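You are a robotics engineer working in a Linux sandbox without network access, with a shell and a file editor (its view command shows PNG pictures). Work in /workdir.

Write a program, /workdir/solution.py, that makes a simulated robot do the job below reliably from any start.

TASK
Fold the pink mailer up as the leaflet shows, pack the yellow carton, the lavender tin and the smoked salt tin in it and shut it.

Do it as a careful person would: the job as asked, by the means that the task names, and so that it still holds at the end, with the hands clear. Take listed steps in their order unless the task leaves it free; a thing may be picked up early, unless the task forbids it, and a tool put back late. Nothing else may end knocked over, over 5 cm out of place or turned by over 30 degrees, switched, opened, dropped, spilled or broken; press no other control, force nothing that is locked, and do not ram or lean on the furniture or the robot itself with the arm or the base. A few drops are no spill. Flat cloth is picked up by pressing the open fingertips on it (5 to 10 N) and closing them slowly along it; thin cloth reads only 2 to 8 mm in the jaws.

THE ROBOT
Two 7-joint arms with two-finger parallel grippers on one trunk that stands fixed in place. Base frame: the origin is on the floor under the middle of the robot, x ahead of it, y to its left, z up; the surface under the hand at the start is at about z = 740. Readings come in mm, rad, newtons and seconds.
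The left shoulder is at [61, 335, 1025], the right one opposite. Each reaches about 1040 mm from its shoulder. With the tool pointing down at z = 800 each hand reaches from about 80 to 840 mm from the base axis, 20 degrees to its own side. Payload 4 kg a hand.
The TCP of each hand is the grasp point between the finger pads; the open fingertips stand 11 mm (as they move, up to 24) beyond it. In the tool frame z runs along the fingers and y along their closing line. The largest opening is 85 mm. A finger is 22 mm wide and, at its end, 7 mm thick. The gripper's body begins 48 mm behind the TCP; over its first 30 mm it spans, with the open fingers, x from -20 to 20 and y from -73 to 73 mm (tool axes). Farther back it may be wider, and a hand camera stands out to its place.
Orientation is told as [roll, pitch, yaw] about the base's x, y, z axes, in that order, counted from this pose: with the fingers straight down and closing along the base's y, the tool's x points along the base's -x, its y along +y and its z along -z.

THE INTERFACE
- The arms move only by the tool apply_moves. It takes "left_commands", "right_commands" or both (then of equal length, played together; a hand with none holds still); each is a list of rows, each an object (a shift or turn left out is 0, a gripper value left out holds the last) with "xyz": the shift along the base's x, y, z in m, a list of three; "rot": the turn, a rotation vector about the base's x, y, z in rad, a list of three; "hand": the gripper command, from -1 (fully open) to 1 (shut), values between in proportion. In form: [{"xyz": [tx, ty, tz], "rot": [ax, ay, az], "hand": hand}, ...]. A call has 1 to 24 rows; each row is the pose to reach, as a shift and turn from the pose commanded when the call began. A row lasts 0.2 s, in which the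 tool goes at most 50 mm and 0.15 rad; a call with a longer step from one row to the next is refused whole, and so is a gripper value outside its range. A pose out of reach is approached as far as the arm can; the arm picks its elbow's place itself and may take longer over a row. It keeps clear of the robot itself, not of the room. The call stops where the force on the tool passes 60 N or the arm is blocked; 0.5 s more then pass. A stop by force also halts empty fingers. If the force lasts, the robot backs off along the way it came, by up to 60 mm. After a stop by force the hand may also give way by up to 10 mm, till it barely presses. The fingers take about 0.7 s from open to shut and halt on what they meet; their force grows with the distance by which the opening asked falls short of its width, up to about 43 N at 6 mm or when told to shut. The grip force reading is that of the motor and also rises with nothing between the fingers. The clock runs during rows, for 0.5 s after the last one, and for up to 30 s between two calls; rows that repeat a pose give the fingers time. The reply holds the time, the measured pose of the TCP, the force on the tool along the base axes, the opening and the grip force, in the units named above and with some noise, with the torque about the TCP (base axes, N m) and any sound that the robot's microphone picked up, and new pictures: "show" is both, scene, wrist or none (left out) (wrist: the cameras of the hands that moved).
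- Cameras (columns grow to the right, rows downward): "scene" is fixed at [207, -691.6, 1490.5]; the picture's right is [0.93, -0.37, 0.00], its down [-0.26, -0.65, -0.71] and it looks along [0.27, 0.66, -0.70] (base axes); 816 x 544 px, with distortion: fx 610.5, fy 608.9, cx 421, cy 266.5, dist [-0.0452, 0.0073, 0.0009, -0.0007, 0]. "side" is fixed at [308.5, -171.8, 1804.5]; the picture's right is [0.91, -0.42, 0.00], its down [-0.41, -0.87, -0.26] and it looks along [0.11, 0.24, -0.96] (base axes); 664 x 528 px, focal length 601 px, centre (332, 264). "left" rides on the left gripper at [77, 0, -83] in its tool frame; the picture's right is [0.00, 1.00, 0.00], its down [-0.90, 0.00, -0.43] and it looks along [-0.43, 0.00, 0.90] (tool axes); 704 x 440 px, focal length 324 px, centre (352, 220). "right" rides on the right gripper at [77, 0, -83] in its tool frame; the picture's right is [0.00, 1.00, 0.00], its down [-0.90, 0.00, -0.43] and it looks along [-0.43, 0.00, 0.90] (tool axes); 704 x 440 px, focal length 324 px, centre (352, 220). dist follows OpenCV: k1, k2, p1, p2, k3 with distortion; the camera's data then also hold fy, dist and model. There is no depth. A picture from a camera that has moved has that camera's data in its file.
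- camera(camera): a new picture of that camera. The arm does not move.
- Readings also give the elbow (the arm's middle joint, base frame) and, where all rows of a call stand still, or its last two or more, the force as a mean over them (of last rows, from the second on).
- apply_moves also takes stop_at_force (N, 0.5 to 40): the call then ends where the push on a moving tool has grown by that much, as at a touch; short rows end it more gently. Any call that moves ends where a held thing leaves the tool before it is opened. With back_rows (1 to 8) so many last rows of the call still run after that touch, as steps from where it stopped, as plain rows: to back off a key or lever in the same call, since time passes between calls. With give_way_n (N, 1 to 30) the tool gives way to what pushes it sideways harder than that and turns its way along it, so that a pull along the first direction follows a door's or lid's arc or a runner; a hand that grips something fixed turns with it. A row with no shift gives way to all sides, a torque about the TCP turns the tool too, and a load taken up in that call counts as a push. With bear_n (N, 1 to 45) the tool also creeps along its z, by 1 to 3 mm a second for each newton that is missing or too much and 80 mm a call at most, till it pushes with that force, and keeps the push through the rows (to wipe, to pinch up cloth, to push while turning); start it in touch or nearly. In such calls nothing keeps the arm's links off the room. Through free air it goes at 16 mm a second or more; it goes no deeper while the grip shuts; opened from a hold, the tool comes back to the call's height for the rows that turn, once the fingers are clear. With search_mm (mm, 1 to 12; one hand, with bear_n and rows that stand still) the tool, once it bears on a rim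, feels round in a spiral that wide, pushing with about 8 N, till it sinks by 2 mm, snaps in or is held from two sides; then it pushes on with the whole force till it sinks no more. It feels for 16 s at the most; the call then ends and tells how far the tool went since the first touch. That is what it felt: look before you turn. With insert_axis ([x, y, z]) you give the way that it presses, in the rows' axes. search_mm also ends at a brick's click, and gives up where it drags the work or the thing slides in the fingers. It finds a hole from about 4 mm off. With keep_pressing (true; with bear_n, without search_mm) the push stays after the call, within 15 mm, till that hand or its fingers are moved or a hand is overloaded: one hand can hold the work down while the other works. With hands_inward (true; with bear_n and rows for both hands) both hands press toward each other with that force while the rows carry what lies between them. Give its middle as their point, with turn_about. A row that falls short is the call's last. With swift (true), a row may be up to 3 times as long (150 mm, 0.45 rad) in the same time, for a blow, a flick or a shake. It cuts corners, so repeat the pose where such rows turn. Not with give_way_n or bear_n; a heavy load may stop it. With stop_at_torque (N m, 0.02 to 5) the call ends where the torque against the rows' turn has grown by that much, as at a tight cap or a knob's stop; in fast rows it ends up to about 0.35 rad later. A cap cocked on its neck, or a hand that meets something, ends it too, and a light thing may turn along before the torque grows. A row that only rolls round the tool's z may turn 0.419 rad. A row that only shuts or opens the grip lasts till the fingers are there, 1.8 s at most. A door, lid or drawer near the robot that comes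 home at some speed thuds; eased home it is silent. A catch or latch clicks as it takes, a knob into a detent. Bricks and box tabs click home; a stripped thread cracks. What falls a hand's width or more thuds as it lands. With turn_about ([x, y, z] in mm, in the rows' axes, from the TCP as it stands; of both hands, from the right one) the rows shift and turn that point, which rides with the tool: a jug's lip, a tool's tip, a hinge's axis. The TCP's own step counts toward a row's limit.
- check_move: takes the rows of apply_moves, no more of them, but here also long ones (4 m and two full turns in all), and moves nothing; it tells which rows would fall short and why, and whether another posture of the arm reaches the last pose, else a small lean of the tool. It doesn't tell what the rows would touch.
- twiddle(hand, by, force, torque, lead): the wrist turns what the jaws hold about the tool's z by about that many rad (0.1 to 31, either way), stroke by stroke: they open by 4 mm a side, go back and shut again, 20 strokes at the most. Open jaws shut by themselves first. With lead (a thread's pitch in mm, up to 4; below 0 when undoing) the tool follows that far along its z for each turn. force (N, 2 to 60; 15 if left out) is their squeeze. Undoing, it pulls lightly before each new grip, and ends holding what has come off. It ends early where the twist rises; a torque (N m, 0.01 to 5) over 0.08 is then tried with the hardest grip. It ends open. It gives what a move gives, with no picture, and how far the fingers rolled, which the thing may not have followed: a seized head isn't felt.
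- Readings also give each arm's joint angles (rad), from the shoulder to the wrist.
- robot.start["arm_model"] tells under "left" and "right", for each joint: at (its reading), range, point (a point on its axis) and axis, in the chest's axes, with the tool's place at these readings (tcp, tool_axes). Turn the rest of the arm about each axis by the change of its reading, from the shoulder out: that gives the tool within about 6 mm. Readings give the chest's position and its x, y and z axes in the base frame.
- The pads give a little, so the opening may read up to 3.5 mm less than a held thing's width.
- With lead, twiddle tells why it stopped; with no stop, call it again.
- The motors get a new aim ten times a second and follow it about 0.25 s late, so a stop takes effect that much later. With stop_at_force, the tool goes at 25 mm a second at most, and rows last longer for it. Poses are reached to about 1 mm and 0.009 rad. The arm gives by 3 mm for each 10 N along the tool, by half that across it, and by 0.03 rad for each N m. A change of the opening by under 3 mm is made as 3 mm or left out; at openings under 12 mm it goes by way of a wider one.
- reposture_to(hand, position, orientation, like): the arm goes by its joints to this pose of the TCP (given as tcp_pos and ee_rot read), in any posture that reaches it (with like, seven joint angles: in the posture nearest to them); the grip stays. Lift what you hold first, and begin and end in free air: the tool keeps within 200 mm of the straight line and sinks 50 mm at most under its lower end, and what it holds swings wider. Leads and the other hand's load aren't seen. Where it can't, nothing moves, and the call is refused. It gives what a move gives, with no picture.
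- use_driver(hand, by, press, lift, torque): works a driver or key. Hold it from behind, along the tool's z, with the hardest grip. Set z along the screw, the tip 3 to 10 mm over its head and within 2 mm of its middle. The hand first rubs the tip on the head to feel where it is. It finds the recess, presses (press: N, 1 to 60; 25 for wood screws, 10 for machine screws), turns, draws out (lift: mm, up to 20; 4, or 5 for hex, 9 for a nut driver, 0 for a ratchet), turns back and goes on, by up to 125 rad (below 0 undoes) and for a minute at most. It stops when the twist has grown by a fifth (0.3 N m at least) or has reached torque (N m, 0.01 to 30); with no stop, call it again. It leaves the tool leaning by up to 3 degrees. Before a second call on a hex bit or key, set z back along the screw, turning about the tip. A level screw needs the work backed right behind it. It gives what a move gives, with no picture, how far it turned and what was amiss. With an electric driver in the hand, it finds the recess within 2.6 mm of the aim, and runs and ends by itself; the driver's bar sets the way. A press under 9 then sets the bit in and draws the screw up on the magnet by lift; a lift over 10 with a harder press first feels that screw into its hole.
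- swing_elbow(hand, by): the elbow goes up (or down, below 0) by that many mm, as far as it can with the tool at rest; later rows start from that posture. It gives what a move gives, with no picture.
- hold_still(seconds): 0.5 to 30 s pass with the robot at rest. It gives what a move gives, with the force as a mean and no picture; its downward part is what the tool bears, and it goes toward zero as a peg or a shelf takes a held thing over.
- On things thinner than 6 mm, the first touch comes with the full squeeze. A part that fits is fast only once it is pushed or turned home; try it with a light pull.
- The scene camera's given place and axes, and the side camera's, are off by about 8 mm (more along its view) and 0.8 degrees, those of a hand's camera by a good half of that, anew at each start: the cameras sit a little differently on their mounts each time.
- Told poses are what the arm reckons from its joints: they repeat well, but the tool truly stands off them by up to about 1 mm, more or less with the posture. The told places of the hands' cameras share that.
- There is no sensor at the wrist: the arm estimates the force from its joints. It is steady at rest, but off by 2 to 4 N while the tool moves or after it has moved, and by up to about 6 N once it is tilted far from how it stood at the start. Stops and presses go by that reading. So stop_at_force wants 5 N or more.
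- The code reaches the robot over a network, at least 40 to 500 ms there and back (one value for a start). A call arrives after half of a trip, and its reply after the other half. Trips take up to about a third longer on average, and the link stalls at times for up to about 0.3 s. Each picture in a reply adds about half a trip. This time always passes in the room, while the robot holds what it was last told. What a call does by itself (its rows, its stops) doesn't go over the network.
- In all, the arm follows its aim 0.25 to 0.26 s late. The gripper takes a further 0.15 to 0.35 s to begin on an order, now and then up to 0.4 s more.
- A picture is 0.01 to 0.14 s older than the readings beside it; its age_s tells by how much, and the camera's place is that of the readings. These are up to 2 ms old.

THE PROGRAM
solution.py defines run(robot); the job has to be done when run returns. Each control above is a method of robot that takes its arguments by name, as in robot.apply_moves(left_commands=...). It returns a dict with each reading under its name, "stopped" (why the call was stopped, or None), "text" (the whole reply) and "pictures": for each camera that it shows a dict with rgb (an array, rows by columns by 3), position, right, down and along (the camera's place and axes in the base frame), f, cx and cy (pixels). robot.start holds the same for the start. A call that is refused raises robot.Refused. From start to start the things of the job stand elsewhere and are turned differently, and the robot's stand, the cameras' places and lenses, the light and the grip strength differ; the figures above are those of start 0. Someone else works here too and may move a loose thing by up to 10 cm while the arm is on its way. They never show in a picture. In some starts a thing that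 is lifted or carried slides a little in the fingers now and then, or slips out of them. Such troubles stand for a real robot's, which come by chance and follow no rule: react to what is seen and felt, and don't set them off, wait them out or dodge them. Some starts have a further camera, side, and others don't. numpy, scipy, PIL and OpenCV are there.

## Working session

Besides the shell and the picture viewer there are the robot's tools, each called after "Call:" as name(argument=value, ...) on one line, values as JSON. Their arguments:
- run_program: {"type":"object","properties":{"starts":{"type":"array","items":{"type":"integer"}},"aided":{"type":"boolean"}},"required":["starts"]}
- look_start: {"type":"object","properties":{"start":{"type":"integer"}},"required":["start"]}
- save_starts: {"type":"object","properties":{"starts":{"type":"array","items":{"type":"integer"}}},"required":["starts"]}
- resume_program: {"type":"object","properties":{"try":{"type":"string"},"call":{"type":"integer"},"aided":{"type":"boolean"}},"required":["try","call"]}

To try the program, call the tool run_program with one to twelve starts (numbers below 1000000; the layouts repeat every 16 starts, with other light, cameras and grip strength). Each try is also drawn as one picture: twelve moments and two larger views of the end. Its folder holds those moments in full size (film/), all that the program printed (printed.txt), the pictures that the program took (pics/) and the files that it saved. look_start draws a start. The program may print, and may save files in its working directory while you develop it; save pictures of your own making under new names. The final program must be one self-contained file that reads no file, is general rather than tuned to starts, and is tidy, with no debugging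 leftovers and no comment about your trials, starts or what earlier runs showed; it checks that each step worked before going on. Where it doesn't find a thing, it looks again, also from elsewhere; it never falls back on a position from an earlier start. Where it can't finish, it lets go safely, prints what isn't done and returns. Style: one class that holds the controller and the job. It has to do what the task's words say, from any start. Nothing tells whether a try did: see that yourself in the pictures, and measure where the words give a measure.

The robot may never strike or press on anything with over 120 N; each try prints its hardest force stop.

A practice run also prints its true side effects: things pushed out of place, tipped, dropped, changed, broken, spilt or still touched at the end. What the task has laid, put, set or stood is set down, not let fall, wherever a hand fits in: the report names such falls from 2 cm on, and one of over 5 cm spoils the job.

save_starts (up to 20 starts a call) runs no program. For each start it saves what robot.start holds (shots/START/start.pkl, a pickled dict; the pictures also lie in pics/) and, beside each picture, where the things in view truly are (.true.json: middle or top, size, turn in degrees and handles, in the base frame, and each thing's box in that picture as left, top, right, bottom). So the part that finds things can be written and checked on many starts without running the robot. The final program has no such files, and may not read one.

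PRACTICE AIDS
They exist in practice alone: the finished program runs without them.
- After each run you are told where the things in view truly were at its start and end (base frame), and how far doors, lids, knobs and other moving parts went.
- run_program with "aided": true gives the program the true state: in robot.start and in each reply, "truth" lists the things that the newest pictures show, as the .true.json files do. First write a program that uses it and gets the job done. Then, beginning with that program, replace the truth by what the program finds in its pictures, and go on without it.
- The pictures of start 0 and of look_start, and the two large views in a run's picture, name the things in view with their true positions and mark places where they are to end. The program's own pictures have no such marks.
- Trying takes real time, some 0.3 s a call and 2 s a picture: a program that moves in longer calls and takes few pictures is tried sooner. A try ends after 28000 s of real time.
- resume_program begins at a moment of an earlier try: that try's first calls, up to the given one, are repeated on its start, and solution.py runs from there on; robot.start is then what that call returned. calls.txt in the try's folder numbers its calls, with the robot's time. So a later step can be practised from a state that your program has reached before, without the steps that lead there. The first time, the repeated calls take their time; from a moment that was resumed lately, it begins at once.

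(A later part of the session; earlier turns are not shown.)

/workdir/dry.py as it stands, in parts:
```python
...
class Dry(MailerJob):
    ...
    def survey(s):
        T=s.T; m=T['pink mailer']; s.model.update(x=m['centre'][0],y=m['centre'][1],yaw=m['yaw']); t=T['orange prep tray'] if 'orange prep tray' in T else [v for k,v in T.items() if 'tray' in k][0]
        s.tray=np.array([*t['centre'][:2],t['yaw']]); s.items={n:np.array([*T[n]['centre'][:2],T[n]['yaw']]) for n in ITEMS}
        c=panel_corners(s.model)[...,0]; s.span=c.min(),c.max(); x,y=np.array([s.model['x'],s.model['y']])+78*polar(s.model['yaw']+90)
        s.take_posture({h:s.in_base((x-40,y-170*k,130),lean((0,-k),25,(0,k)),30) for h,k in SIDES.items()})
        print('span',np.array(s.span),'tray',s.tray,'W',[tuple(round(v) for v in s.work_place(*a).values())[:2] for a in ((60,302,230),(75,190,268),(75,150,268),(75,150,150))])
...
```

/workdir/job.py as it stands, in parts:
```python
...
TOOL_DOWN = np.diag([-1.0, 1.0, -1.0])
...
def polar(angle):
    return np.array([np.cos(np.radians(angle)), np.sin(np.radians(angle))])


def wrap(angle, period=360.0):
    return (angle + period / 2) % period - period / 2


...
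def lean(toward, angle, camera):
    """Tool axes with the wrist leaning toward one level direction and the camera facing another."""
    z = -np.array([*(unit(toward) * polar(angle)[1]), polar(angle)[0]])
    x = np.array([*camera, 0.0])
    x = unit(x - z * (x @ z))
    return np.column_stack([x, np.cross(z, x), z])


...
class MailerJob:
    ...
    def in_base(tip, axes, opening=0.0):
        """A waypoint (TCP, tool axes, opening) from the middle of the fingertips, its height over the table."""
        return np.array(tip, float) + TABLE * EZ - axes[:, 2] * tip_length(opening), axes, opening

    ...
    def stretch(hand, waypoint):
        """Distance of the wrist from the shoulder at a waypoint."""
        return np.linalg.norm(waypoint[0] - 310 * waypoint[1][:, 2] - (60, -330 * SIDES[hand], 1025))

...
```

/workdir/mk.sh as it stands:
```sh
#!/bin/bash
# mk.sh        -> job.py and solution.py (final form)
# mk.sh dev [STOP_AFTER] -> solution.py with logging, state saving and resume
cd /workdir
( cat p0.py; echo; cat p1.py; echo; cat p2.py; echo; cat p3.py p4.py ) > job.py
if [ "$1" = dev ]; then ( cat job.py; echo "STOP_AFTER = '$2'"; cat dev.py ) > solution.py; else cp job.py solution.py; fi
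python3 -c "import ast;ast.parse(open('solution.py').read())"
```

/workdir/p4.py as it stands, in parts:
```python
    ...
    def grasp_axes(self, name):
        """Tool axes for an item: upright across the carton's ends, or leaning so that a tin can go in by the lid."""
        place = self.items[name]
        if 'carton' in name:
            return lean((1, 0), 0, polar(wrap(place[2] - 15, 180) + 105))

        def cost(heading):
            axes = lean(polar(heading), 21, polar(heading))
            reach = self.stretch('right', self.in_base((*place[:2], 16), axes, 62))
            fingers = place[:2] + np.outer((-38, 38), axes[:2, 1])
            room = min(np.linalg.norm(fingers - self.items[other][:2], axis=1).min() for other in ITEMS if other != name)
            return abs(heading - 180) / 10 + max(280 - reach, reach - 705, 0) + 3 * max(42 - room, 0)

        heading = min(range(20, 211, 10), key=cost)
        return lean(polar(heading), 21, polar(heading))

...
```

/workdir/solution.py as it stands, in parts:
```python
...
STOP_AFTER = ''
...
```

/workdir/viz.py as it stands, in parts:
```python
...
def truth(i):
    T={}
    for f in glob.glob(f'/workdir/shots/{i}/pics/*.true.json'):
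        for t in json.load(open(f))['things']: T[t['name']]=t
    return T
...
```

```bash
cd /workdir; python3 - <<'E'
import viz,numpy as np
for i in range(16):
    T=viz.truth(i); print(i,*['%s %s %s'%(k[:8],np.int32(v.get('centre',v.get('top'))[:2]),v.get('yaw')) for k,v in sorted(T.items()) if 'mailer' not in k])
E
```

```text
0 lavender [ 456 -375] 172.0 napkin [ 626 -484] None orange p [ 467 -294] 172.0 smoked s [ 467 -296] 172.0 yellow c [ 477 -216] 172.0
1 lavender [ 596 -244] 111.0 orange p [ 673 -215] 111.0 smoked s [ 671 -215] 111.0 yellow c [ 746 -187] 111.0
2 lavender [362 -67] 20.0 orange p [ 389 -144] 20.0 smoked s [ 389 -142] 20.0 yellow c [ 416 -217] 20.0
3 lavender [ 336 -221] 102.0 orange p [ 417 -205] 102.0 smoked s [ 415 -205] 102.0 yellow c [ 493 -189] 102.0
4 lavender [657 -74] -104.0 smoked s [579 -55] -104.0 yellow c [501 -37] -104.0
5 lavender [ 477 -166] 8.0 orange p [ 488 -247] 8.0 smoked s [ 488 -245] 8.0 yellow c [ 498 -324] 8.0
6 lavender [ 690 -110] -174.0 orange p [681 -28] -174.0 smoked s [682 -30] -174.0 yellow c [673  49] -174.0
7 lavender [ 771 -200] -68.0 smoked s [ 697 -230] -68.0 yellow c [ 622 -260] -68.0
8 lavender [ 354 -336] -163.0 napkin [ 576 -484] None smoked s [ 330 -260] -163.0 yellow c [ 306 -183] -163.0
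9 lavender [ 384 -150] 2.0 napkin [ 576 -434] None orange p [ 387 -232] 2.0 smoked s [ 387 -230] 2.0 yellow c [ 390 -310] 2.0
10 lavender [ 569 -259] -107.0 orange p [ 491 -235] -107.0 smoked s [ 493 -235] -107.0 yellow c [ 416 -212] -107.0
11 lavender [ 507 -118] 92.0 smoked s [ 587 -115] 92.0 yellow c [ 667 -112] 92.0
12 lavender [ 421 -253] 28.0 orange p [ 460 -325] 28.0 smoked s [ 459 -323] 28.0 yellow c [ 497 -393] 28.0
13 lavender [674 -53] -97.0 orange p [593 -42] -97.0 smoked s [595 -42] -97.0 yellow c [515 -32] -97.0
14 lavender [476 -36] -18.0 orange p [ 450 -114] -18.0 smoked s [ 451 -112] -18.0 yellow c [ 426 -188] -18.0
15 lavender [ 468 -146] 7.0 orange p [ 478 -227] 7.0 smoked s [ 478 -225] 7.0 yellow c [ 488 -304] 7.0
```

```bash
cd /workdir; python3 - <<'E'
s=open('dry.py').read()
s=s.replace("t=T['orange prep tray'] if 'orange prep tray' in T else [v for k,v in T.items() if 'tray' in k][0]","t=T['smoked salt tin']")
open('dry.py','w').write(s)
E
python3 dry.py 0,1,2,3,4,5,6,7,8,9,10,11,12,13,14,15 | grep -v "^The mailer\|   time" | cut -c1-170
```

```text
== start 0 span [222. 640.] tray [ 467. -296.  172.] W [(338, 230), (425, 230), (425, 230), (425, 230)]
== start 1 span [325. 724.] tray [ 671. -215.  111.] W [(422, 230), (425, 230), (425, 230), (425, 230)]
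== start 2 span [184. 608.] tray [ 389. -142.   20.] W [(306, 230), (418, 275), (425, 272), (425, 230)]
== start 3 span [291. 695.] tray [ 415. -205.  102.] W [(393, 230), (425, 230), (425, 230), (425, 230)]
== start 4 span [184. 622.] tray [ 579.  -55. -104.] W [(320, 230), (425, 317), (425, 317), (425, 230)]
== start 5 span [254. 675.] tray [ 488. -245.    8.] W [(373, 230), (425, 230), (425, 230), (425, 230)]
== start 6 span [325. 743.] tray [ 682.  -30. -174.] W [(425, 254), (425, 254), (425, 254), (425, 254)]
   yellow carton pick:1058 r REACH 735..735
== start 7 span [381. 772.] tray [ 697. -230.  -68.] W [(441, 230), (456, 230), (456, 230), (456, 230)]
== start 8 span [202. 619.] tray [ 330. -260. -163.] W [(317, 230), (425, 230), (425, 230), (425, 230)]
== start 9 span [184. 592.] tray [ 387. -230.    2.] W [(290, 230), (402, 230), (425, 230), (425, 230)]
== start 10 span [312. 732.] tray [ 493. -235. -107.] W [(425, 230), (425, 230), (425, 230), (425, 230)]
== start 11 span [283. 674.] tray [ 587. -115.   92.] W [(372, 230), (425, 230), (425, 230), (425, 230)]
== start 12 span [233. 651.] tray [ 459. -323.   28.] W [(349, 230), (425, 230), (425, 230), (425, 230)]
== start 13 span [268. 687.] tray [595. -42. -97.] W [(385, 230), (425, 317), (425, 317), (425, 230)]
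== start 14 span [249. 681.] tray [ 451. -112.  -18.] W [(379, 260), (425, 302), (425, 302), (425, 230)]
== start 15 span [308. 720.] tray [ 478. -225.    7.] W [(418, 230), (425, 230), (425, 230), (425, 230)]
```

```bash
cd /workdir; python3 - <<'E'
s=open('p4.py').read()
s=s.replace('''            return lean((1, 0), 0, polar(wrap(place[2] - 15, 180) + 105))
''','''            too_far = self.stretch('right', self.in_base((*place[:2], 110), TOOL_DOWN)) - 715
            return lean((60, -330) - place[:2], np.clip(too_far / 5.4, 0, 9), polar(wrap(place[2] - 15, 180) + 105))
''')
open('p4.py','w').write(s)
E
./mk.sh dev; python3 dry.py 6
```

```text
== start 6 span [325. 743.] tray [ 682.  -30. -174.] W [(425, 254), (425, 254), (425, 254), (425, 254)]
The mailer is folded, packed and shut.
   time 501
```

Call:
run_program(starts=[15,2,4,9], aided=true)

```text
start 15: the program ran to its end; ended at 428 s after 219 calls; force stops 0; side effects: none; picture: runs/045_start15/film.png
truly, at the start (base frame, mm): pink mailer middle [440.0, 183.0, 741.0], turned -78.0 degrees; yellow carton middle [488.0, -304.0, 755.0], turned 7.0 degrees; pink mailer inside top [444.0, 184.0, 743.0], turned -78.0 degrees; lavender tin middle [468.0, -146.0, 756.0], turned 7.0 degrees; smoked salt tin middle [478.0, -225.0, 756.0], turned 7.0 degrees; pink mailer right back ear middle [544.0, 94.0, 741.0], turned to 0.0 degrees (shut 90.0, open 0.0); pink mailer back wall middle [523.0, 201.0, 741.0], turned to -0.0 degrees (shut 90.0, open 0.0); pink mailer right outer wall middle [465.0, 67.0, 741.0], turned to -0.0 degrees (shut 90.0, open 0.0); pink mailer right lid wing middle [625.0, 121.0, 741.0], turned to 0.0 degrees (shut 90.0, open 0.0); orange prep tray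 middle [478.0, -227.0, 745.0], turned 7.0 degrees; pink mailer lid middle [604.0, 218.0, 741.0], turned to -0.0 degrees (shut 90.0, open 0.0); pink mailer right wall top middle [472.0, 34.0, 741.0], turned to 0.0 degrees (shut 90.0, open 0.0); pink mailer right inner wall middle [479.0, 1.0, 741.0], turned to 0.0 degrees (shut 90.0, open 0.0); pink mailer right front ear middle [381.0, 60.0, 741.0], turned to -0.0 degrees (shut 90.0, open 0.0); pink mailer left back ear middle [499.0, 307.0, 741.0], turned to 0.0 degrees (shut 90.0, open 0.0); pink mailer front wall middle [358.0, 166.0, 741.0], turned to 0.0 degrees (shut 90.0, open 0.0)
truly, at the end (base frame, mm): pink mailer middle [425.0, 231.0, 741.0], turned -90.0 degrees; yellow carton middle [403.0, 232.0, 754.0], turned 90.0 degrees; pink mailer inside top [429.0, 231.0, 743.0], turned -90.0 degrees; lavender tin middle [450.0, 278.0, 755.0], turned -28.0 degrees; smoked salt tin middle [478.0, -225.0, 756.0], turned 7.0 degrees; pink mailer left lid wing middle [480.0, 330.0, 855.0], turned to 0.6 degrees (shut 90.0, open 0.0); pink mailer right lid wing middle [480.0, 132.0, 855.0], turned to 0.2 degrees (shut 90.0, open 0.0); pink mailer tuck flap middle [480.0, 231.0, 934.0], turned to 1.0 degrees (shut 90.0, open 0.0); pink mailer left wall top middle [426.0, 316.0, 802.0], turned to 93.0 degrees (shut 90.0, open 0.0); pink mailer right wall top middle [425.0, 146.0, 803.0], turned to 88.7 degrees (shut 90.0, open 0.0); pink mailer lid middle [480.0, 231.0, 855.0], turned to 0.6 degrees (shut 90.0, open 0.0); pink mailer left outer wall middle [426.0, 320.0, 772.0], turned to 89.6 degrees (shut 90.0, open 0.0); pink mailer right outer wall middle [425.0, 143.0, 772.0], turned to 89.5 degrees (shut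 90.0, open 0.0); pink mailer left inner wall middle [426.0, 313.0, 772.0], turned to 86.4 degrees (shut 90.0, open 0.0); pink mailer left front ear middle [395.0, 316.0, 771.0], turned to 89.5 degrees (shut 90.0, open 0.0); pink mailer right inner wall middle [425.0, 150.0, 773.0], turned to 90.7 degrees (shut 90.0, open 0.0)
truly, parts that move: pink mailer right back ear turns from 90 (shut) to 0 (open) degrees: 0 at the start, -78.8 to 172 on the way, 89.5 at the end; pink mailer back wall turns from 90 (shut) to 0 (open) degrees: -0 at the start, -0.1 to 162.8 on the way, 89.2 at the end; pink mailer right outer wall turns from 90 (shut) to 0 (open) degrees: -0 at the start, -0.4 to 90.4 on the way, 89.5 at the end; pink mailer right lid wing turns from 90 (shut) to 0 (open) degrees: 0 at the start, 0 to 0.2 on the way, 0.2 at the end; pink mailer lid turns from 90 (shut) to 0 (open) degrees: -0 at the start, -0.2 to 8.8 on the way, 0.6 at the end; pink mailer right wall top turns from 90 (shut) to 0 (open) degrees: 0 at the start, -0.6 to 98.6 on the way, 88.7 at the end; pink mailer right inner wall turns from 90 (shut) to 0 (open) degrees: 0 at the start, 0 to 110 on the way, 90.7 at the end; pink mailer right front ear turns from 90 (shut) to 0 (open) degrees: -0 at the start, -68.6 to 158.5 on the way, 89.5 at the end
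survey 18s x=439 y=184 yaw=-78 tray [ 472. -228.    5.]
11-23 46s front wall x1 sup 0.88 front=64(64)
23-41 84s back wall x1 sup 0.90 front=53(53) back=39(40)
41-54 121s back wall x1 sup 0.84 back=101(100) lbe=-47(-45) rbe=0(-45)
54-66 151s front wall x1 sup 0.89 front=95(94) lfe=-35(-36) rfe=-36(-36) rbe=4(-45)
66-89 195s right ears x1 sup 0.78 front=85(86) back=82(81) lfe=9(-36) lbe=-22(-45) rfe=87(87) rbe=96(95)
89-104 231s left ears x1 sup 0.88 lfe=87(86) lbe=87(87)
104-129 280s right wall x1 sup 0.91 ro=89(90) rt=90(90) ri=90(90)
129-153 330s left wall x1 sup 0.93 lo=88(90) lt=90(93) li=90(86)
153-170 357s yellow carton x1 sup 0.93
packing the lavender tin: stopped in row 10 (right hand): the held thing left the tool; the commanded pose is now the measured one
170-216 420s lavender tin x4 sup 0.92
Not done: packing it, shutting it (packing the lavender tin did not work).

start 2: the program ran to its end; ended at 513 s after 250 calls; force stops 0; side effects: none; picture: runs/045_start2/film.png
truly, at the start (base frame, mm): pink mailer middle [371.0, 316.0, 741.0], turned -135.0 degrees; yellow carton middle [416.0, -217.0, 755.0], turned 20.0 degrees; pink mailer inside top [373.0, 313.0, 743.0], turned -135.0 degrees; lavender tin middle [362.0, -67.0, 756.0], turned 20.0 degrees; smoked salt tin middle [389.0, -142.0, 756.0], turned 20.0 degrees; orange prep tray middle [389.0, -144.0, 745.0], turned 20.0 degrees; pink mailer back wall middle [430.0, 256.0, 741.0], turned to -0.0 degrees (shut 90.0, open 0.0); pink mailer left back ear middle [506.0, 334.0, 741.0], turned to 0.0 degrees (shut 90.0, open 0.0); pink mailer lid middle [489.0, 198.0, 741.0], turned to -0.0 degrees (shut 90.0, open 0.0); pink mailer left outer wall middle [455.0,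 400.0, 741.0], turned to -0.0 degrees (shut 90.0, open 0.0); pink mailer left lid wing middle [559.0, 268.0, 741.0], turned to 0.0 degrees (shut 90.0, open 0.0); pink mailer right lid wing middle [419.0, 127.0, 741.0], turned to 0.0 degrees (shut 90.0, open 0.0); mailer leaflet middle [717.0, 320.0, 873.0], turned -80.0 degrees; pink mailer left wall top middle [479.0, 424.0, 741.0], turned to 0.0 degrees (shut 90.0, open 0.0); pink mailer right back ear middle [352.0, 181.0, 741.0], turned to 0.0 degrees (shut 90.0, open 0.0); pink mailer left inner wall middle [502.0, 448.0, 741.0], turned to 0.0 degrees (shut 90.0, open 0.0)
truly, at the end (base frame, mm): pink mailer middle [421.0, 225.0, 741.0], turned -90.0 degrees; yellow carton middle [396.0, 225.0, 754.0], turned 90.0 degrees; pink mailer inside top [425.0, 225.0, 743.0], turned -90.0 degrees; lavender tin middle [442.0, 269.0, 755.0], turned 20.0 degrees; smoked salt tin middle [443.0, 203.0, 755.0], turned 20.0 degrees; pink mailer right wall top middle [420.0, 140.0, 803.0], turned to 85.7 degrees (shut 90.0, open 0.0); pink mailer left wall top middle [421.0, 311.0, 802.0], turned to 92.5 degrees (shut 90.0, open 0.0); pink mailer right outer wall middle [420.0, 137.0, 772.0], turned to 89.6 degrees (shut 90.0, open 0.0); pink mailer left outer wall middle [421.0, 314.0, 772.0], turned to 89.6 degrees (shut 90.0, open 0.0); pink mailer left lid wing middle [422.0, 303.0, 778.0], turned to 89.0 degrees (shut 90.0, open 0.0); pink mailer right lid wing middle [421.0, 148.0, 778.0], turned to 89.3 degrees (shut 90.0, open 0.0); pink mailer left front ear middle [390.0, 311.0, 771.0], turned to 89.5 degrees (shut 90.0, open 0.0); pink mailer right inner wall middle [420.0, 144.0, 773.0], turned to 93.6 degrees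 (shut 90.0, open 0.0); pink mailer right front ear middle [390.0, 140.0, 771.0], turned to 89.5 degrees (shut 90.0, open 0.0); pink mailer left inner wall middle [421.0, 307.0, 772.0], turned to 86.8 degrees (shut 90.0, open 0.0); pink mailer right back ear middle [450.0, 140.0, 770.0], turned to 89.5 degrees (shut 90.0, open 0.0)
truly, parts that move: pink mailer back wall turns from 90 (shut) to 0 (open) degrees: -0 at the start, -0.1 to 162.9 on the way, 91.2 at the end; pink mailer left back ear turns from 90 (shut) to 0 (open) degrees: 0 at the start, -78.8 to 156.9 on the way, 89.5 at the end; pink mailer lid turns from 90 (shut) to 0 (open) degrees: -0 at the start, -2.2 to 91.3 on the way, 91.3 at the end; pink mailer left outer wall turns from 90 (shut) to 0 (open) degrees: -0 at the start, -0 to 90.4 on the way, 89.6 at the end; pink mailer left lid wing turns from 90 (shut) to 0 (open) degrees: 0 at the start, 0 to 164.5 on the way, 89 at the end; pink mailer right lid wing turns from 90 (shut) to 0 (open) degrees: 0 at the start, -0.3 to 162.9 on the way, 89.3 at the end; pink mailer left wall top turns from 90 (shut) to 0 (open) degrees: 0 at the start, -0.7 to 98.5 on the way, 92.5 at the end; pink mailer right back ear turns from 90 (shut) to 0 (open) degrees: 0 at the start, -78.8 to 161.4 on the way, 89.5 at the end
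survey 18s x=370 y=316 yaw=-135 tray [ 388. -148.   20.]
11-23 44s front wall x1 sup 0.85 front=61(62)
23-41 84s back wall x1 sup 0.86 front=52(52) back=36(40)
41-54 123s back wall x1 sup 0.86 back=101(100) lbe=-46(-45) rbe=-46(-45)
54-66 152s front wall x1 sup 0.94 front=94(94) lfe=-33(-33) rfe=-34(-33)
66-81 188s right ears x1 sup 0.85 back=87(87) rfe=88(88) rbe=90(89)
81-96 222s left ears x1 sup 0.91 lfe=88(88) lbe=86(86)
96-121 270s right wall x1 sup 0.91 ro=89(90) rt=90(85) ri=90(94)
121-145 322s left wall x1 sup 0.94 lo=89(90) lt=90(93) li=90(87)
145-162 347s yellow carton x1 sup 0.94
162-188 381s lavender tin x3 sup 0.94
188-205 406s smoked salt tin x1 sup 0.94
205-215 429s left wing x1 sup 0.92 lw=89(88)
215-224 452s tuck flap x1 sup 0.93 tuck=65(65)
224-235 480s right wing x1 sup 0.92 rw=90(89)
235-250 512s lid x1 sup 0.97 lid=87(91) tuck=90(88)
The mailer is folded, packed and shut.

start 4: the program ran to its end; ended at 477 s after 228 calls; force stops 0; side effects: none; picture: runs/045_start4/film.png
truly, at the start (base frame, mm): pink mailer middle [403.0, 201.0, 741.0], turned -20.0 degrees; yellow carton middle [501.0, -37.0, 755.0], turned -104.0 degrees; pink mailer inside top [404.0, 205.0, 743.0], turned -20.0 degrees; lavender tin middle [657.0, -74.0, 756.0], turned -104.0 degrees; smoked salt tin middle [579.0, -55.0, 756.0], turned -104.0 degrees; pink mailer right back ear middle [533.0, 242.0, 741.0], turned to 0.0 degrees (shut 90.0, open 0.0); pink mailer back wall middle [432.0, 281.0, 741.0], turned to -0.0 degrees (shut 90.0, open 0.0); pink mailer right outer wall middle [514.0, 160.0, 741.0], turned to -0.0 degrees (shut 90.0, open 0.0); pink mailer right lid wing middle [554.0, 324.0, 741.0], turned to 0.0 degrees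 (shut 90.0, open 0.0); pink mailer right wall top middle [546.0, 148.0, 741.0], turned to 0.0 degrees (shut 90.0, open 0.0); pink mailer lid middle [461.0, 359.0, 741.0], turned to -0.0 degrees (shut 90.0, open 0.0); pink mailer right inner wall middle [577.0, 137.0, 741.0], turned to 0.0 degrees (shut 90.0, open 0.0); pink mailer right front ear middle [476.0, 86.0, 741.0], turned to -0.0 degrees (shut 90.0, open 0.0); pink mailer front wall middle [374.0, 123.0, 741.0], turned to 0.0 degrees (shut 90.0, open 0.0); pink mailer left back ear middle [330.0, 317.0, 741.0], turned to 0.0 degrees (shut 90.0, open 0.0); mailer leaflet middle [755.0, 308.0, 873.0], turned -99.0 degrees
truly, at the end (base frame, mm): pink mailer middle [424.0, 232.0, 741.0], turned -90.0 degrees; yellow carton middle [402.0, 232.0, 754.0], turned -90.0 degrees; pink mailer inside top [428.0, 232.0, 743.0], turned -90.0 degrees; lavender tin middle [446.0, 278.0, 755.0], turned -99.0 degrees; smoked salt tin middle [579.0, -55.0, 756.0], turned -104.0 degrees; pink mailer left lid wing middle [478.0, 331.0, 855.0], turned to 0.7 degrees (shut 90.0, open 0.0); pink mailer right lid wing middle [479.0, 132.0, 855.0], turned to 0.2 degrees (shut 90.0, open 0.0); pink mailer tuck flap middle [478.0, 232.0, 934.0], turned to 0.9 degrees (shut 90.0, open 0.0); pink mailer left wall top middle [423.0, 317.0, 802.0], turned to 93.3 degrees (shut 90.0, open 0.0); pink mailer right wall top middle [424.0, 146.0, 803.0], turned to 86.0 degrees (shut 90.0, open 0.0); pink mailer lid middle [479.0, 232.0, 855.0], turned to 0.6 degrees (shut 90.0, open 0.0); pink mailer left outer wall middle [423.0, 320.0, 772.0], turned to 89.6 degrees (shut 90.0, open 0.0); pink mailer right outer wall middle [424.0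, 143.0, 772.0], turned to 89.5 degrees (shut 90.0, open 0.0); pink mailer left inner wall middle [423.0, 313.0, 772.0], turned to 86.1 degrees (shut 90.0, open 0.0); pink mailer right inner wall middle [424.0, 150.0, 773.0], turned to 93.3 degrees (shut 90.0, open 0.0); pink mailer left front ear middle [393.0, 317.0, 771.0], turned to 89.5 degrees (shut 90.0, open 0.0)
truly, parts that move: pink mailer right back ear turns from 90 (shut) to 0 (open) degrees: 0 at the start, -78.8 to 170.8 on the way, 89.5 at the end; pink mailer back wall turns from 90 (shut) to 0 (open) degrees: -0 at the start, -0.1 to 162.9 on the way, 89.4 at the end; pink mailer right outer wall turns from 90 (shut) to 0 (open) degrees: -0 at the start, -0 to 90.5 on the way, 89.5 at the end; pink mailer right lid wing turns from 90 (shut) to 0 (open) degrees: 0 at the start, 0 to 0.2 on the way, 0.2 at the end; pink mailer right wall top turns from 90 (shut) to 0 (open) degrees: 0 at the start, -0.5 to 98.4 on the way, 86 at the end; pink mailer lid turns from 90 (shut) to 0 (open) degrees: -0 at the start, -0.7 to 8.5 on the way, 0.6 at the end; pink mailer right inner wall turns from 90 (shut) to 0 (open) degrees: 0 at the start, 0 to 110.6 on the way, 93.3 at the end; pink mailer right front ear turns from 90 (shut) to 0 (open) degrees: -0 at the start, -56.2 to 157.4 on the way, 89.5 at the end
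survey 20s x=403 y=202 yaw=-20 tray [576. -56.  75.]
11-23 47s front wall x1 sup 0.83 front=66(66)
23-41 89s back wall x1 sup 0.86 front=55(55) back=35(39)
41-54 128s back wall x1 sup 0.88 front=47(47) back=101(100) lbe=-47(-45) rbe=-46(-45)
54-66 158s front wall x1 sup 0.94 front=92(92) lfe=-27(-27) rfe=-27(-27)
66-81 196s right ears x1 sup 0.83 front=84(83) back=85(85) rfe=102(87) rbe=97(96)
81-108 260s left ears x2 sup 0.92 lfe=87(87) lbe=92(92) rfe=87(87)
108-154 350s right wall x2 sup 0.93 ro=89(90) rt=90(87) ri=90(92)
154-178 403s left wall x1 sup 0.94 lo=89(90) lt=90(93) li=90(86)
178-195 428s yellow carton x1 sup 0.95
195-225 469s lavender tin x4 sup 0.95
Not done: packing it, shutting it (packing the lavender tin did not work).

start 9: the program ran to its end; ended at 159 s after 88 calls; force stops 3, the hardest at 64 N; side effects: none; picture: runs/045_start9/film.png
truly, at the start (base frame, mm): pink mailer middle [312.0, 215.0, 741.0], turned -99.0 degrees; yellow carton middle [390.0, -310.0, 755.0], turned 2.0 degrees; pink mailer inside top [316.0, 214.0, 743.0], turned -99.0 degrees; lavender tin middle [384.0, -150.0, 756.0], turned 2.0 degrees; smoked salt tin middle [387.0, -230.0, 756.0], turned 2.0 degrees; orange prep tray middle [387.0, -232.0, 745.0], turned 2.0 degrees; pink mailer lid middle [477.0, 190.0, 741.0], turned to -0.0 degrees (shut 90.0, open 0.0); pink mailer left lid wing middle [493.0, 288.0, 741.0], turned to 0.0 degrees (shut 90.0, open 0.0); pink mailer tuck flap middle [556.0, 178.0, 741.0], turned to -0.0 degrees (shut 90.0, open 0.0); pink mailer back wall middle [396.0, 202.0, 741.0], turned to -0.0 degrees (shut 90.0, open 0.0); pink mailer left back ear middle [410.0, 310.0, 741.0], turned to 0.0 degrees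 (shut 90.0, open 0.0); pink mailer right lid wing middle [463.0, 91.0, 741.0], turned to 0.0 degrees (shut 90.0, open 0.0); napkin middle [576.0, -434.0, 757.0], its own corners [[554.0, -435.0, 740.0], [509.0, -507.0, 741.0], [603.0, -436.0, 741.0], [611.0, -310.0, 743.0]], 23% lying open; mailer leaflet middle [749.0, 141.0, 873.0], turned -94.0 degrees; pink mailer right back ear middle [377.0, 95.0, 741.0], turned to 0.0 degrees (shut 90.0, open 0.0); pink mailer left outer wall middle [330.0, 333.0, 741.0], turned to -0.0 degrees (shut 90.0, open 0.0)
truly, at the end (base frame, mm): pink mailer middle [344.0, 229.0, 742.0], turned -76.0 degrees; yellow carton middle [390.0, -310.0, 755.0], turned 2.0 degrees; pink mailer inside top [348.0, 230.0, 743.0], turned -76.0 degrees; lavender tin middle [384.0, -150.0, 756.0], turned 2.0 degrees; smoked salt tin middle [387.0, -230.0, 756.0], turned 2.0 degrees; pink mailer left lid wing middle [395.0, 344.0, 853.0], turned to 0.9 degrees (shut 90.0, open 0.0); pink mailer tuck flap middle [435.0, 252.0, 930.0], turned to 1.0 degrees (shut 90.0, open 0.0); pink mailer right lid wing middle [444.0, 152.0, 853.0], turned to 0.2 degrees (shut 90.0, open 0.0); pink mailer lid middle [420.0, 248.0, 852.0], turned to 1.3 degrees (shut 90.0, open 0.0); pink mailer left back ear middle [376.0, 349.0, 770.0], turned to 0.5 degrees (shut 90.0, open 0.0); pink mailer right front ear middle [302.0, 106.0, 765.0], turned to -0.0 degrees (shut 90.0, open 0.0); pink mailer left front ear middle [249.0, 317.0, 765.0], turned to 0.0 degrees (shut 90.0, open 0.0); pink mailer right back ear middle [429.0, 138.0, 770.0], turned to 0.5 degrees (shut 90.0, open 0.0); pink mailer left wall top middle [307.0, 377.0, 742.0], turned to 0.0 degrees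 (shut 90.0, open 0.0); pink mailer left inner wall middle [299.0, 409.0, 742.0], turned to -0.0 degrees (shut 90.0, open 0.0); pink mailer left outer wall middle [315.0, 344.0, 742.0], turned to 0.0 degrees (shut 90.0, open 0.0)
truly, parts that move: pink mailer lid turns from 90 (shut) to 0 (open) degrees: -0 at the start, -0.2 to 8.5 on the way, 1.3 at the end; pink mailer left lid wing turns from 90 (shut) to 0 (open) degrees: 0 at the start, 0 to 1 on the way, 0.9 at the end; pink mailer tuck flap turns from 90 (shut) to 0 (open) degrees: -0 at the start, -0 to 2.7 on the way, 1 at the end; pink mailer back wall turns from 90 (shut) to 0 (open) degrees: -0 at the start, -0.1 to 140.8 on the way, 77.1 at the end; pink mailer left back ear turns from 90 (shut) to 0 (open) degrees: 0 at the start, -10 to 0.9 on the way, 0.5 at the end; pink mailer right lid wing turns from 90 (shut) to 0 (open) degrees: 0 at the start, 0 to 0.2 on the way, 0.2 at the end; pink mailer right back ear turns from 90 (shut) to 0 (open) degrees: 0 at the start, -10 to 0.5 on the way, 0.5 at the end; pink mailer left outer wall turns from 90 (shut) to 0 (open) degrees: -0 at the start, -0 to 2.4 on the way, 0 at the end
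survey 18s x=312 y=215 yaw=-99 tray [ 388. -236.    5.]
11-23 44s front wall x1 sup 0.89 front=65(65)
23-41 78s back wall x1 sup 0.92 front=55(55) back=38(39)
setting the back wall: stopped in row 4 (left hand): the force on the tool passed its limit at 60 N (the readings are from after the stop); the commanded pose is now the measured one
setting the back wall: stopped in row 4 (left hand): the force on the tool passed its limit at 60 N (the readings are from after the stop); the commanded pose is now the measured one
setting the back wall: stopped in row 4 (left hand): the force on the tool passed its limit at 64 N (the readings are from after the stop); the commanded pose is now the measured one
41-85 152s back wall x3 sup 0.93 back=78(77)
Not done: folding the mailer, packing it, shutting it (setting the back wall did not work).
```

View /workdir/runs/045_start2/film.png

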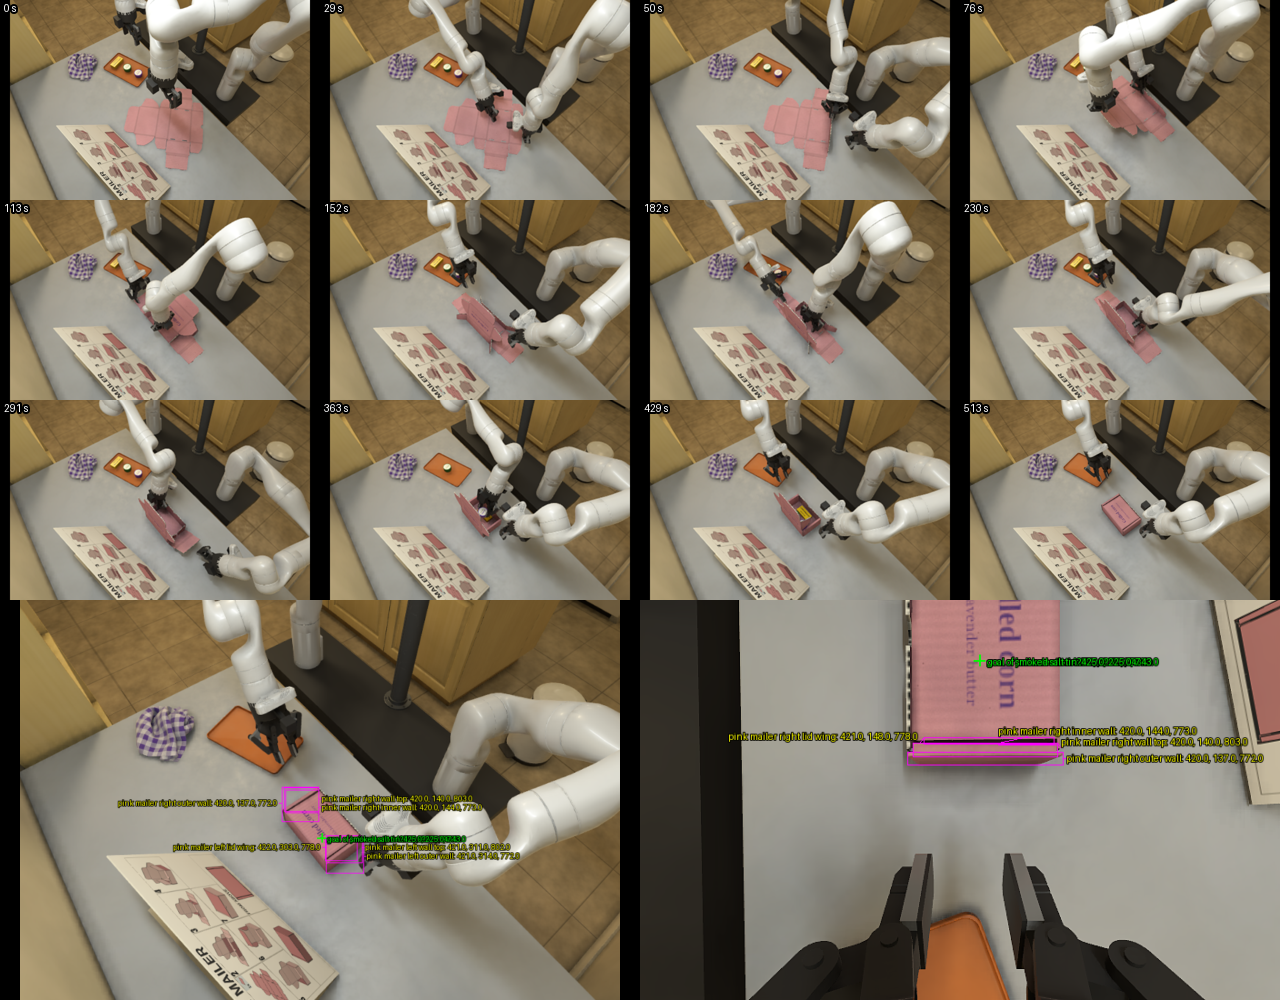

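```bash
cd /workdir; grep -n "SPOT" runs/045_start15/log.txt runs/045_start4/log.txt runs/045_start2/log.txt | cut -d: -f3- | cut -c1-130; echo; sed -n '/===== setting the back/,$p' runs/045_start9/log.txt | head -30 | cut -c1-190
```

```text
[155 334s] SPOT yellow carton True [ 487.4 -303.4    7.1] ([488.0, -304.0, 755.0], 7.0, 0)
[157 336s] SPOT yellow carton True [ 487.8 -303.7    7.1] ([488.0, -304.0, 755.0], 7.0, 0)
[170 357s] SPOT yellow carton True [402.3 231.7  89.9] ([403.0, 232.0, 754.0], 90.0, 0)
[172 361s] SPOT lavender tin True [ 468.2 -144.6   20.2] ([468.0, -146.0, 756.0], 7.0, 0)
[174 363s] SPOT lavender tin True [ 444.8 -163.6   20.4] ([444.0, -164.0, 756.0], 9.0, 0)
[176 365s] SPOT lavender tin True [ 444.6 -163.4   20.3] ([444.0, -164.0, 756.0], 9.0, 0)
[178 367s] SPOT lavender tin True [ 445.5 -163.4   20.4] ([444.0, -164.0, 756.0], 9.0, 0)
[190 386s] SPOT lavender tin True [399.2  45.6  19.9] ([400.0, 45.0, 752.0], -21.0, 0)
[192 391s] SPOT lavender tin True [399.5  46.1  20.2] ([400.0, 45.0, 752.0], -21.0, 0)
[194 393s] SPOT lavender tin True [400.3  45.9  20.2] ([400.0, 45.0, 752.0], -21.0, 0)
[208 415s] SPOT lavender tin False [452.5 277.    0. ] ([450.0, 278.0, 755.0], -28.0, 0)
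[212 417s] SPOT lavender tin False [448.5 281.    0. ] ([450.0, 278.0, 755.0], -28.0, 0)
[216 420s] SPOT lavender tin False [448.5 281.    0. ] ([450.0, 278.0, 755.0], -28.0, 0)
[180 407s] SPOT yellow carton True [500.8 -36.   76.1] ([501.0, -37.0, 755.0], -104.0, 0)
[182 409s] SPOT yellow carton True [500.6 -35.5  76.1] ([501.0, -37.0, 755.0], -104.0, 0)
[195 428s] SPOT yellow carton True [402.8 231.9  90. ] ([402.0, 232.0, 754.0], -90.0, 0)
[197 433s] SPOT lavender tin True [656.5 -73.5  20.1] ([657.0, -74.0, 756.0], -104.0, 0)
[199 435s] SPOT lavender tin True [656.5 -73.5  20.1] ([657.0, -74.0, 756.0], -104.0, 0)
[213 461s] SPOT lavender tin False [447.8 277.7   0. ] ([446.0, 278.0, 755.0], -99.0, 0)
[217 464s] SPOT lavender tin False [447.8 277.7   0. ] ([446.0, 278.0, 755.0], -99.0, 0)
[221 466s] SPOT lavender tin False [447.8 277.7   0. ] ([446.0, 278.0, 755.0], -99.0, 0)
[225 469s] SPOT lavender tin False [447.8 277.7   0. ] ([446.0, 278.0, 755.0], -99.0, 0)
[147 325s] SPOT yellow carton True [ 415.8 -217.2   20. ] ([416.0, -217.0, 755.0], 20.0, 0)
[149 326s] SPOT yellow carton True [ 416.  -217.4   20. ] ([416.0, -217.0, 755.0], 20.0, 0)
[162 347s] SPOT yellow carton True [400.3 228.5  90.6] ([401.0, 230.0, 754.0], 91.0, 0)
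[164 352s] SPOT lavender tin True [362.  -66.8  20.2] ([362.0, -67.0, 756.0], 20.0, 0)
[166 354s] SPOT lavender tin True [362.5 -66.6  20.4] ([362.0, -67.0, 756.0], 20.0, 0)
[180 377s] SPOT lavender tin False [447.8 271.4   0. ] ([446.0, 273.0, 755.0], 20.0, 0)
[184 379s] SPOT lavender tin False [447.8 271.4   0. ] ([446.0, 273.0, 755.0], 20.0, 0)
[188 381s] SPOT lavender tin True [435.8 254.6  19. ] ([446.0, 273.0, 755.0], 20.0, 0)
[190 386s] SPOT smoked salt tin True [ 388.8 -142.    20.2] ([389.0, -142.0, 756.0], 20.0, 0)
[192 388s] SPOT smoked salt tin True [ 389.4 -141.8   20.4] ([389.0, -142.0, 756.0], 20.0, 0)
[205 406s] SPOT smoked salt tin True [446.6 204.5  20.2] ([447.0, 205.0, 755.0], 21.0, 0)

[41 78s] ===== setting the back wall
[42 80s]   go L [-149.5  -16.8  149.7] F[-1.4  0.6  1.4] o30.0 R [181.7  -0.1  30. ] F[-0.3 -0.9 -0.8] o66.0
[43 82s]   go L [-149.5  -17.1  150. ] F[-1.6  0.8  1. ] o30.0 R [180.2   0.5   8.3] F[ 5.9 -5.7 31.4] o71.5
[44 82s] LOOK l sup 0.90 cpu 0.0 x=408 y=231 yaw=-89 front=56 back=39
[46 88s]   go L [-10.7  19.2  41.6] F[-0.4 -0.6  5.9] o0.0 R [180.9   1.3   8.3] F[ 5.6 -5.6 30.9] o71.5
[47 90s] STOP stopped in row 4 (left hand): the force on the tool passed its limit at 60 N (the readings are from after the 
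[47 90s]   go L [-9.  25.1 27.5] F[-0.5  2.7  8.4] o0.0 R [180.8   1.9   9.1] F[ 1.8 -1.2  5. ] o66.5
[48 94s]   go L [ -8.4  31.9 234.3] F[-0.2  0.4  1.2] o16.1 R [179.2   2.    9.1] F[-0.3 -1.4  5.5] o66.5
[49 98s]   go L [ -8.5  31.9 233.5] F[-0.5  0.3  0.9] o16.1 R [218.5   2.8 247.7] F[-1.1 -0.6 -1.9] o82.8
[50 100s]   go L [-149.7  -11.5  250. ] F[ 0.6  0.3 -0.8] o30.5 R [151.1 -17.5 247.6] F[-0.4 -0.4 -1.6] o30.0
[51 102s]   go L [-150.4  -12.2  149.6] F[ 0.   0.5 -0.7] o30.5 R [150.5 -17.3 147.6] F[-0.3 -1.  -0.8] o30.0
[53 102s] LOOK lr sup 0.92 cpu 0.4 x=395 y=232 yaw=-85 front=54 back=73 lbe=-1 rbe=-1
[54 104s]   go L [-149.6    9.6  149.5] F[-0.3  0.4 -0.7] o30.5 R [182.1  -0.8  31.3] F[-1.2 -0.4 -1.4] o66.0
[55 106s]   go L [-149.4    9.3  149.8] F[-0.7  0.5 -0.2] o30.5 R [180.8   0.8   8.2] F[ 5.5 -4.  29.1] o70.8
[56 106s] LOOK l sup 0.92 cpu 0.0 x=396 y=233 yaw=-85 front=54 back=73 lbe=-2 rbe=-1
[58 112s]   go L [-10.   18.5  40.8] F[0.9 1.  4.4] o0.0 R [181.4   0.3   8.2] F[ 5.4 -5.2 30.5] o71.3
[59 114s] STOP stopped in row 4 (left hand): the force on the tool passed its limit at 60 N (the readings are from after the 
[59 114s]   go L [-8.  25.8 27.3] F[-0.2  2.1  6.4] o0.0 R [181.3   0.8   9.3] F[ 1.8 -1.3  4.1] o66.0
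[60 118s]   go L [ -8.2  30.4 233.6] F[ 0.3 -0.5  0.3] o16.1 R [179.7   0.9   9.1] F[-0.8 -0.7  4.4] o66.0
[61 122s]   go L [ -8.2  30.5 233.3] F[ 0.6 -0.8  0.7] o16.1 R [218.3   1.  247.9] F[-1.  -0.1 -0.8] o82.8
[62 124s]   go L [-149.4   -1.9  250. ] F[-0.1 -0.7  0.2] o30.0 R [149.6 -27.4 247.3] F[-1.3 -0.9 -0.7] o30.0
[63 126s]   go L [-150.9   -1.9  149.9] F[-0.2  2.4  1.5] o30.0 R [149.  -28.1 148. ] F[-1.3 -0.2 -0.6] o30.0
[65 126s] LOOK lr sup 0.93 cpu 0.4 x=379 y=232 yaw=-81 front=54 back=76 lbe=-2 rbe=-2
[66 128s]   go L [-148.1   26.6  149.8] F[-0.9  2.   0.9] o30.0 R [182.4   0.8  29.7] F[ 0.5 -1.  -0.9] o66.0
[67 130s]   go L [-147.9   26.2  150.1] F[-0.4  2.3  1. ] o30.0 R [180.9   2.1   8.4] F[ 3.8 -4.5 31.6] o70.8
[68 130s] LOOK l sup 0.93 cpu 0.0 x=379 y=233 yaw=-81 front=54 back=76 lbe=-2 rbe=-2
[70 137s]   go L [-9.4 18.6 40.8] F[-0.   1.7  3.5] o0.0 R [181.1   2.9   8.3] F[ 3.7 -4.4 31.6] o70.3
[71 138s] STOP stopped in row 4 (left hand): the force on the tool passed its limit at 64 N (the readings are from after the 
[71 138s]   go L [-8.2 23.9 24.7] F[-1.1  1.   4. ] o0.0 R [180.6   3.4   8.3] F[1.3 0.5 4.8] o65.5
[72 141s]   go L [ -6.9  30.9 237.1] F[-0.2 -0.4  0.8] o16.1 R [180.    3.4   8.6] F[-0.2  0.   3.4] o66.5
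```

```bash
cd /workdir; for s in 15 2 4; do sed -n '/===== setting the back/,/===== setting the front/p' runs/045_start$s/log.txt | sed -n 3,8p | cut -c1-190; done; ls runs/045_start9/film runs/045_start9 | head -40; grep -n "def set_back" -A 22 old/*.py | head -5; grep "137\|held" runs/035*/printed.txt | cut -c1-200
```

```text
[43 88s]   go L [-151.2  -18.   150.4] F[-0.5  1.1 -1.1] o30.4 R [180.7   0.6   7.8] F[ 8.1 -3.2 28.3] o69.1
[44 88s] LOOK l sup 0.90 cpu 0.0 x=431 y=231 yaw=-89 front=53 back=40
[46 96s]   go L [-10.4  19.8  40.6] F[1.1 0.1 2.9] o0.0 R [181.8   0.9   7.8] F[ 7.5 -3.5 27.8] o69.1
[47 98s]   go L [-8.7 26.1 23. ] F[ 0.2  6.6 48.4] o0.0 R [181.8   0.8   7.8] F[ 7.2 -2.8 27.3] o69.1
[49 117s]   go L [-200.3  135.8  180.7] F[ 1.   0.8 -1.3] o0.0 R [180.8   0.3   7.4] F[ 6.2 -4.5 27.3] o69.1
[50 118s] STOP stopped in row 2 (right hand): the held thing left the tool; the commanded pose is now the measured one
[43 88s]   go L [-149.6  -18.1  150.6] F[ 0.3  0.3 -0.2] o29.9 R [180.1   1.6   7.9] F[ 9.4 -1.1 28. ] o69.2
[44 88s] LOOK l sup 0.82 cpu 0.0 x=423(425) y=272 yaw=-89 front=53 back=36(40)
[46 97s]   go L [-10.5  19.9  41.1] F[ 0.1 -0.2  4.9] o0.0 R [181.4   1.9   7.8] F[ 8.5 -2.4 26.9] o68.8
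[47 98s]   go L [-8.9 25.3 23.4] F[-2.8  9.4 54.1] o0.0 R [181.4   1.9   7.8] F[ 8.1 -1.7 26.7] o68.8
[49 118s]   go L [-199.9  134.6  180.8] F[-0.  -0.2 -0.3] o0.0 R [180.4   1.6   7.9] F[ 7.6 -2.1 26.8] o68.8
[50 119s] STOP stopped in row 2 (right hand): the held thing left the tool; the commanded pose is now the measured one
[43 93s]   go L [-148.2  -20.   150.7] F[ 0.4  1.  -0.2] o29.9 R [179.1   0.9   7.9] F[ 5.7 -2.6 25.2] o71.6
[44 93s] LOOK l sup 0.87 cpu 0.0 x=431 y=321 yaw=-90 front=54 back=39
[46 101s]   go L [-9.7 19.  41.1] F[ 1.6 -1.5  3.9] o0.0 R [180.8   0.1   7.9] F[ 5.9 -3.4 25.6] o72.5
[47 103s]   go L [-9.1 22.8 23.9] F[-3.   5.4 54.3] o0.0 R [180.8   0.    7.9] F[ 5.3 -3.  25. ] o71.9
[49 123s]   go L [-199.3  135.5  181.2] F[ 1.  -0.5 -1. ] o0.0 R [180.3   0.1   7.7] F[ 5.5 -3.4 25.3] o71.9
[50 124s] STOP stopped in row 2 (right hand): the held thing left the tool; the commanded pose is now the measured one
runs/045_start9:
calls.txt
film
film.png
log.txt
looks.pkl
pics
printed.txt
solution.py
state_18.1.pkl
state_43.8.pkl
state_78.0.pkl

runs/045_start9/film:
00_0s.png
01_15s.png
02_33s.png
03_44s.png
04_58s.png
05_71s.png
06_94s.png
07_106s.png
08_122s.png
09_138s.png
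10_151s.png
11_159s.png
[23] 137 t=64 L [-9.7 18.7 40.3] [0.2 0.4 1.3] 0.0 R [180.    0.4   7.3] [ 6.5 -5.  27.1] 68.4 
[26] held [429.0, 227.0, 741.0] -89.0 0 bw=162 fw=46 lbe=-79 low=0 lid=0 rbe=-79 rfe=0 riw=1 rlw=0 row=0 rwt=-1
   >> stopped in row 2 (right hand): the held thing left the tool; the commanded pose is now the measured one
[35] held [436.0, 228.0, 741.0] -86.0 0 bw=96 fw=160 lbe=-45 lfe=-71 liw=1 low=-0 lwt=-1 lid=1 rbe=-45 rfe=-71 row=0
   >> stopped in row 4 (left hand): the held thing left the tool; the commanded pose is now the measured one
```

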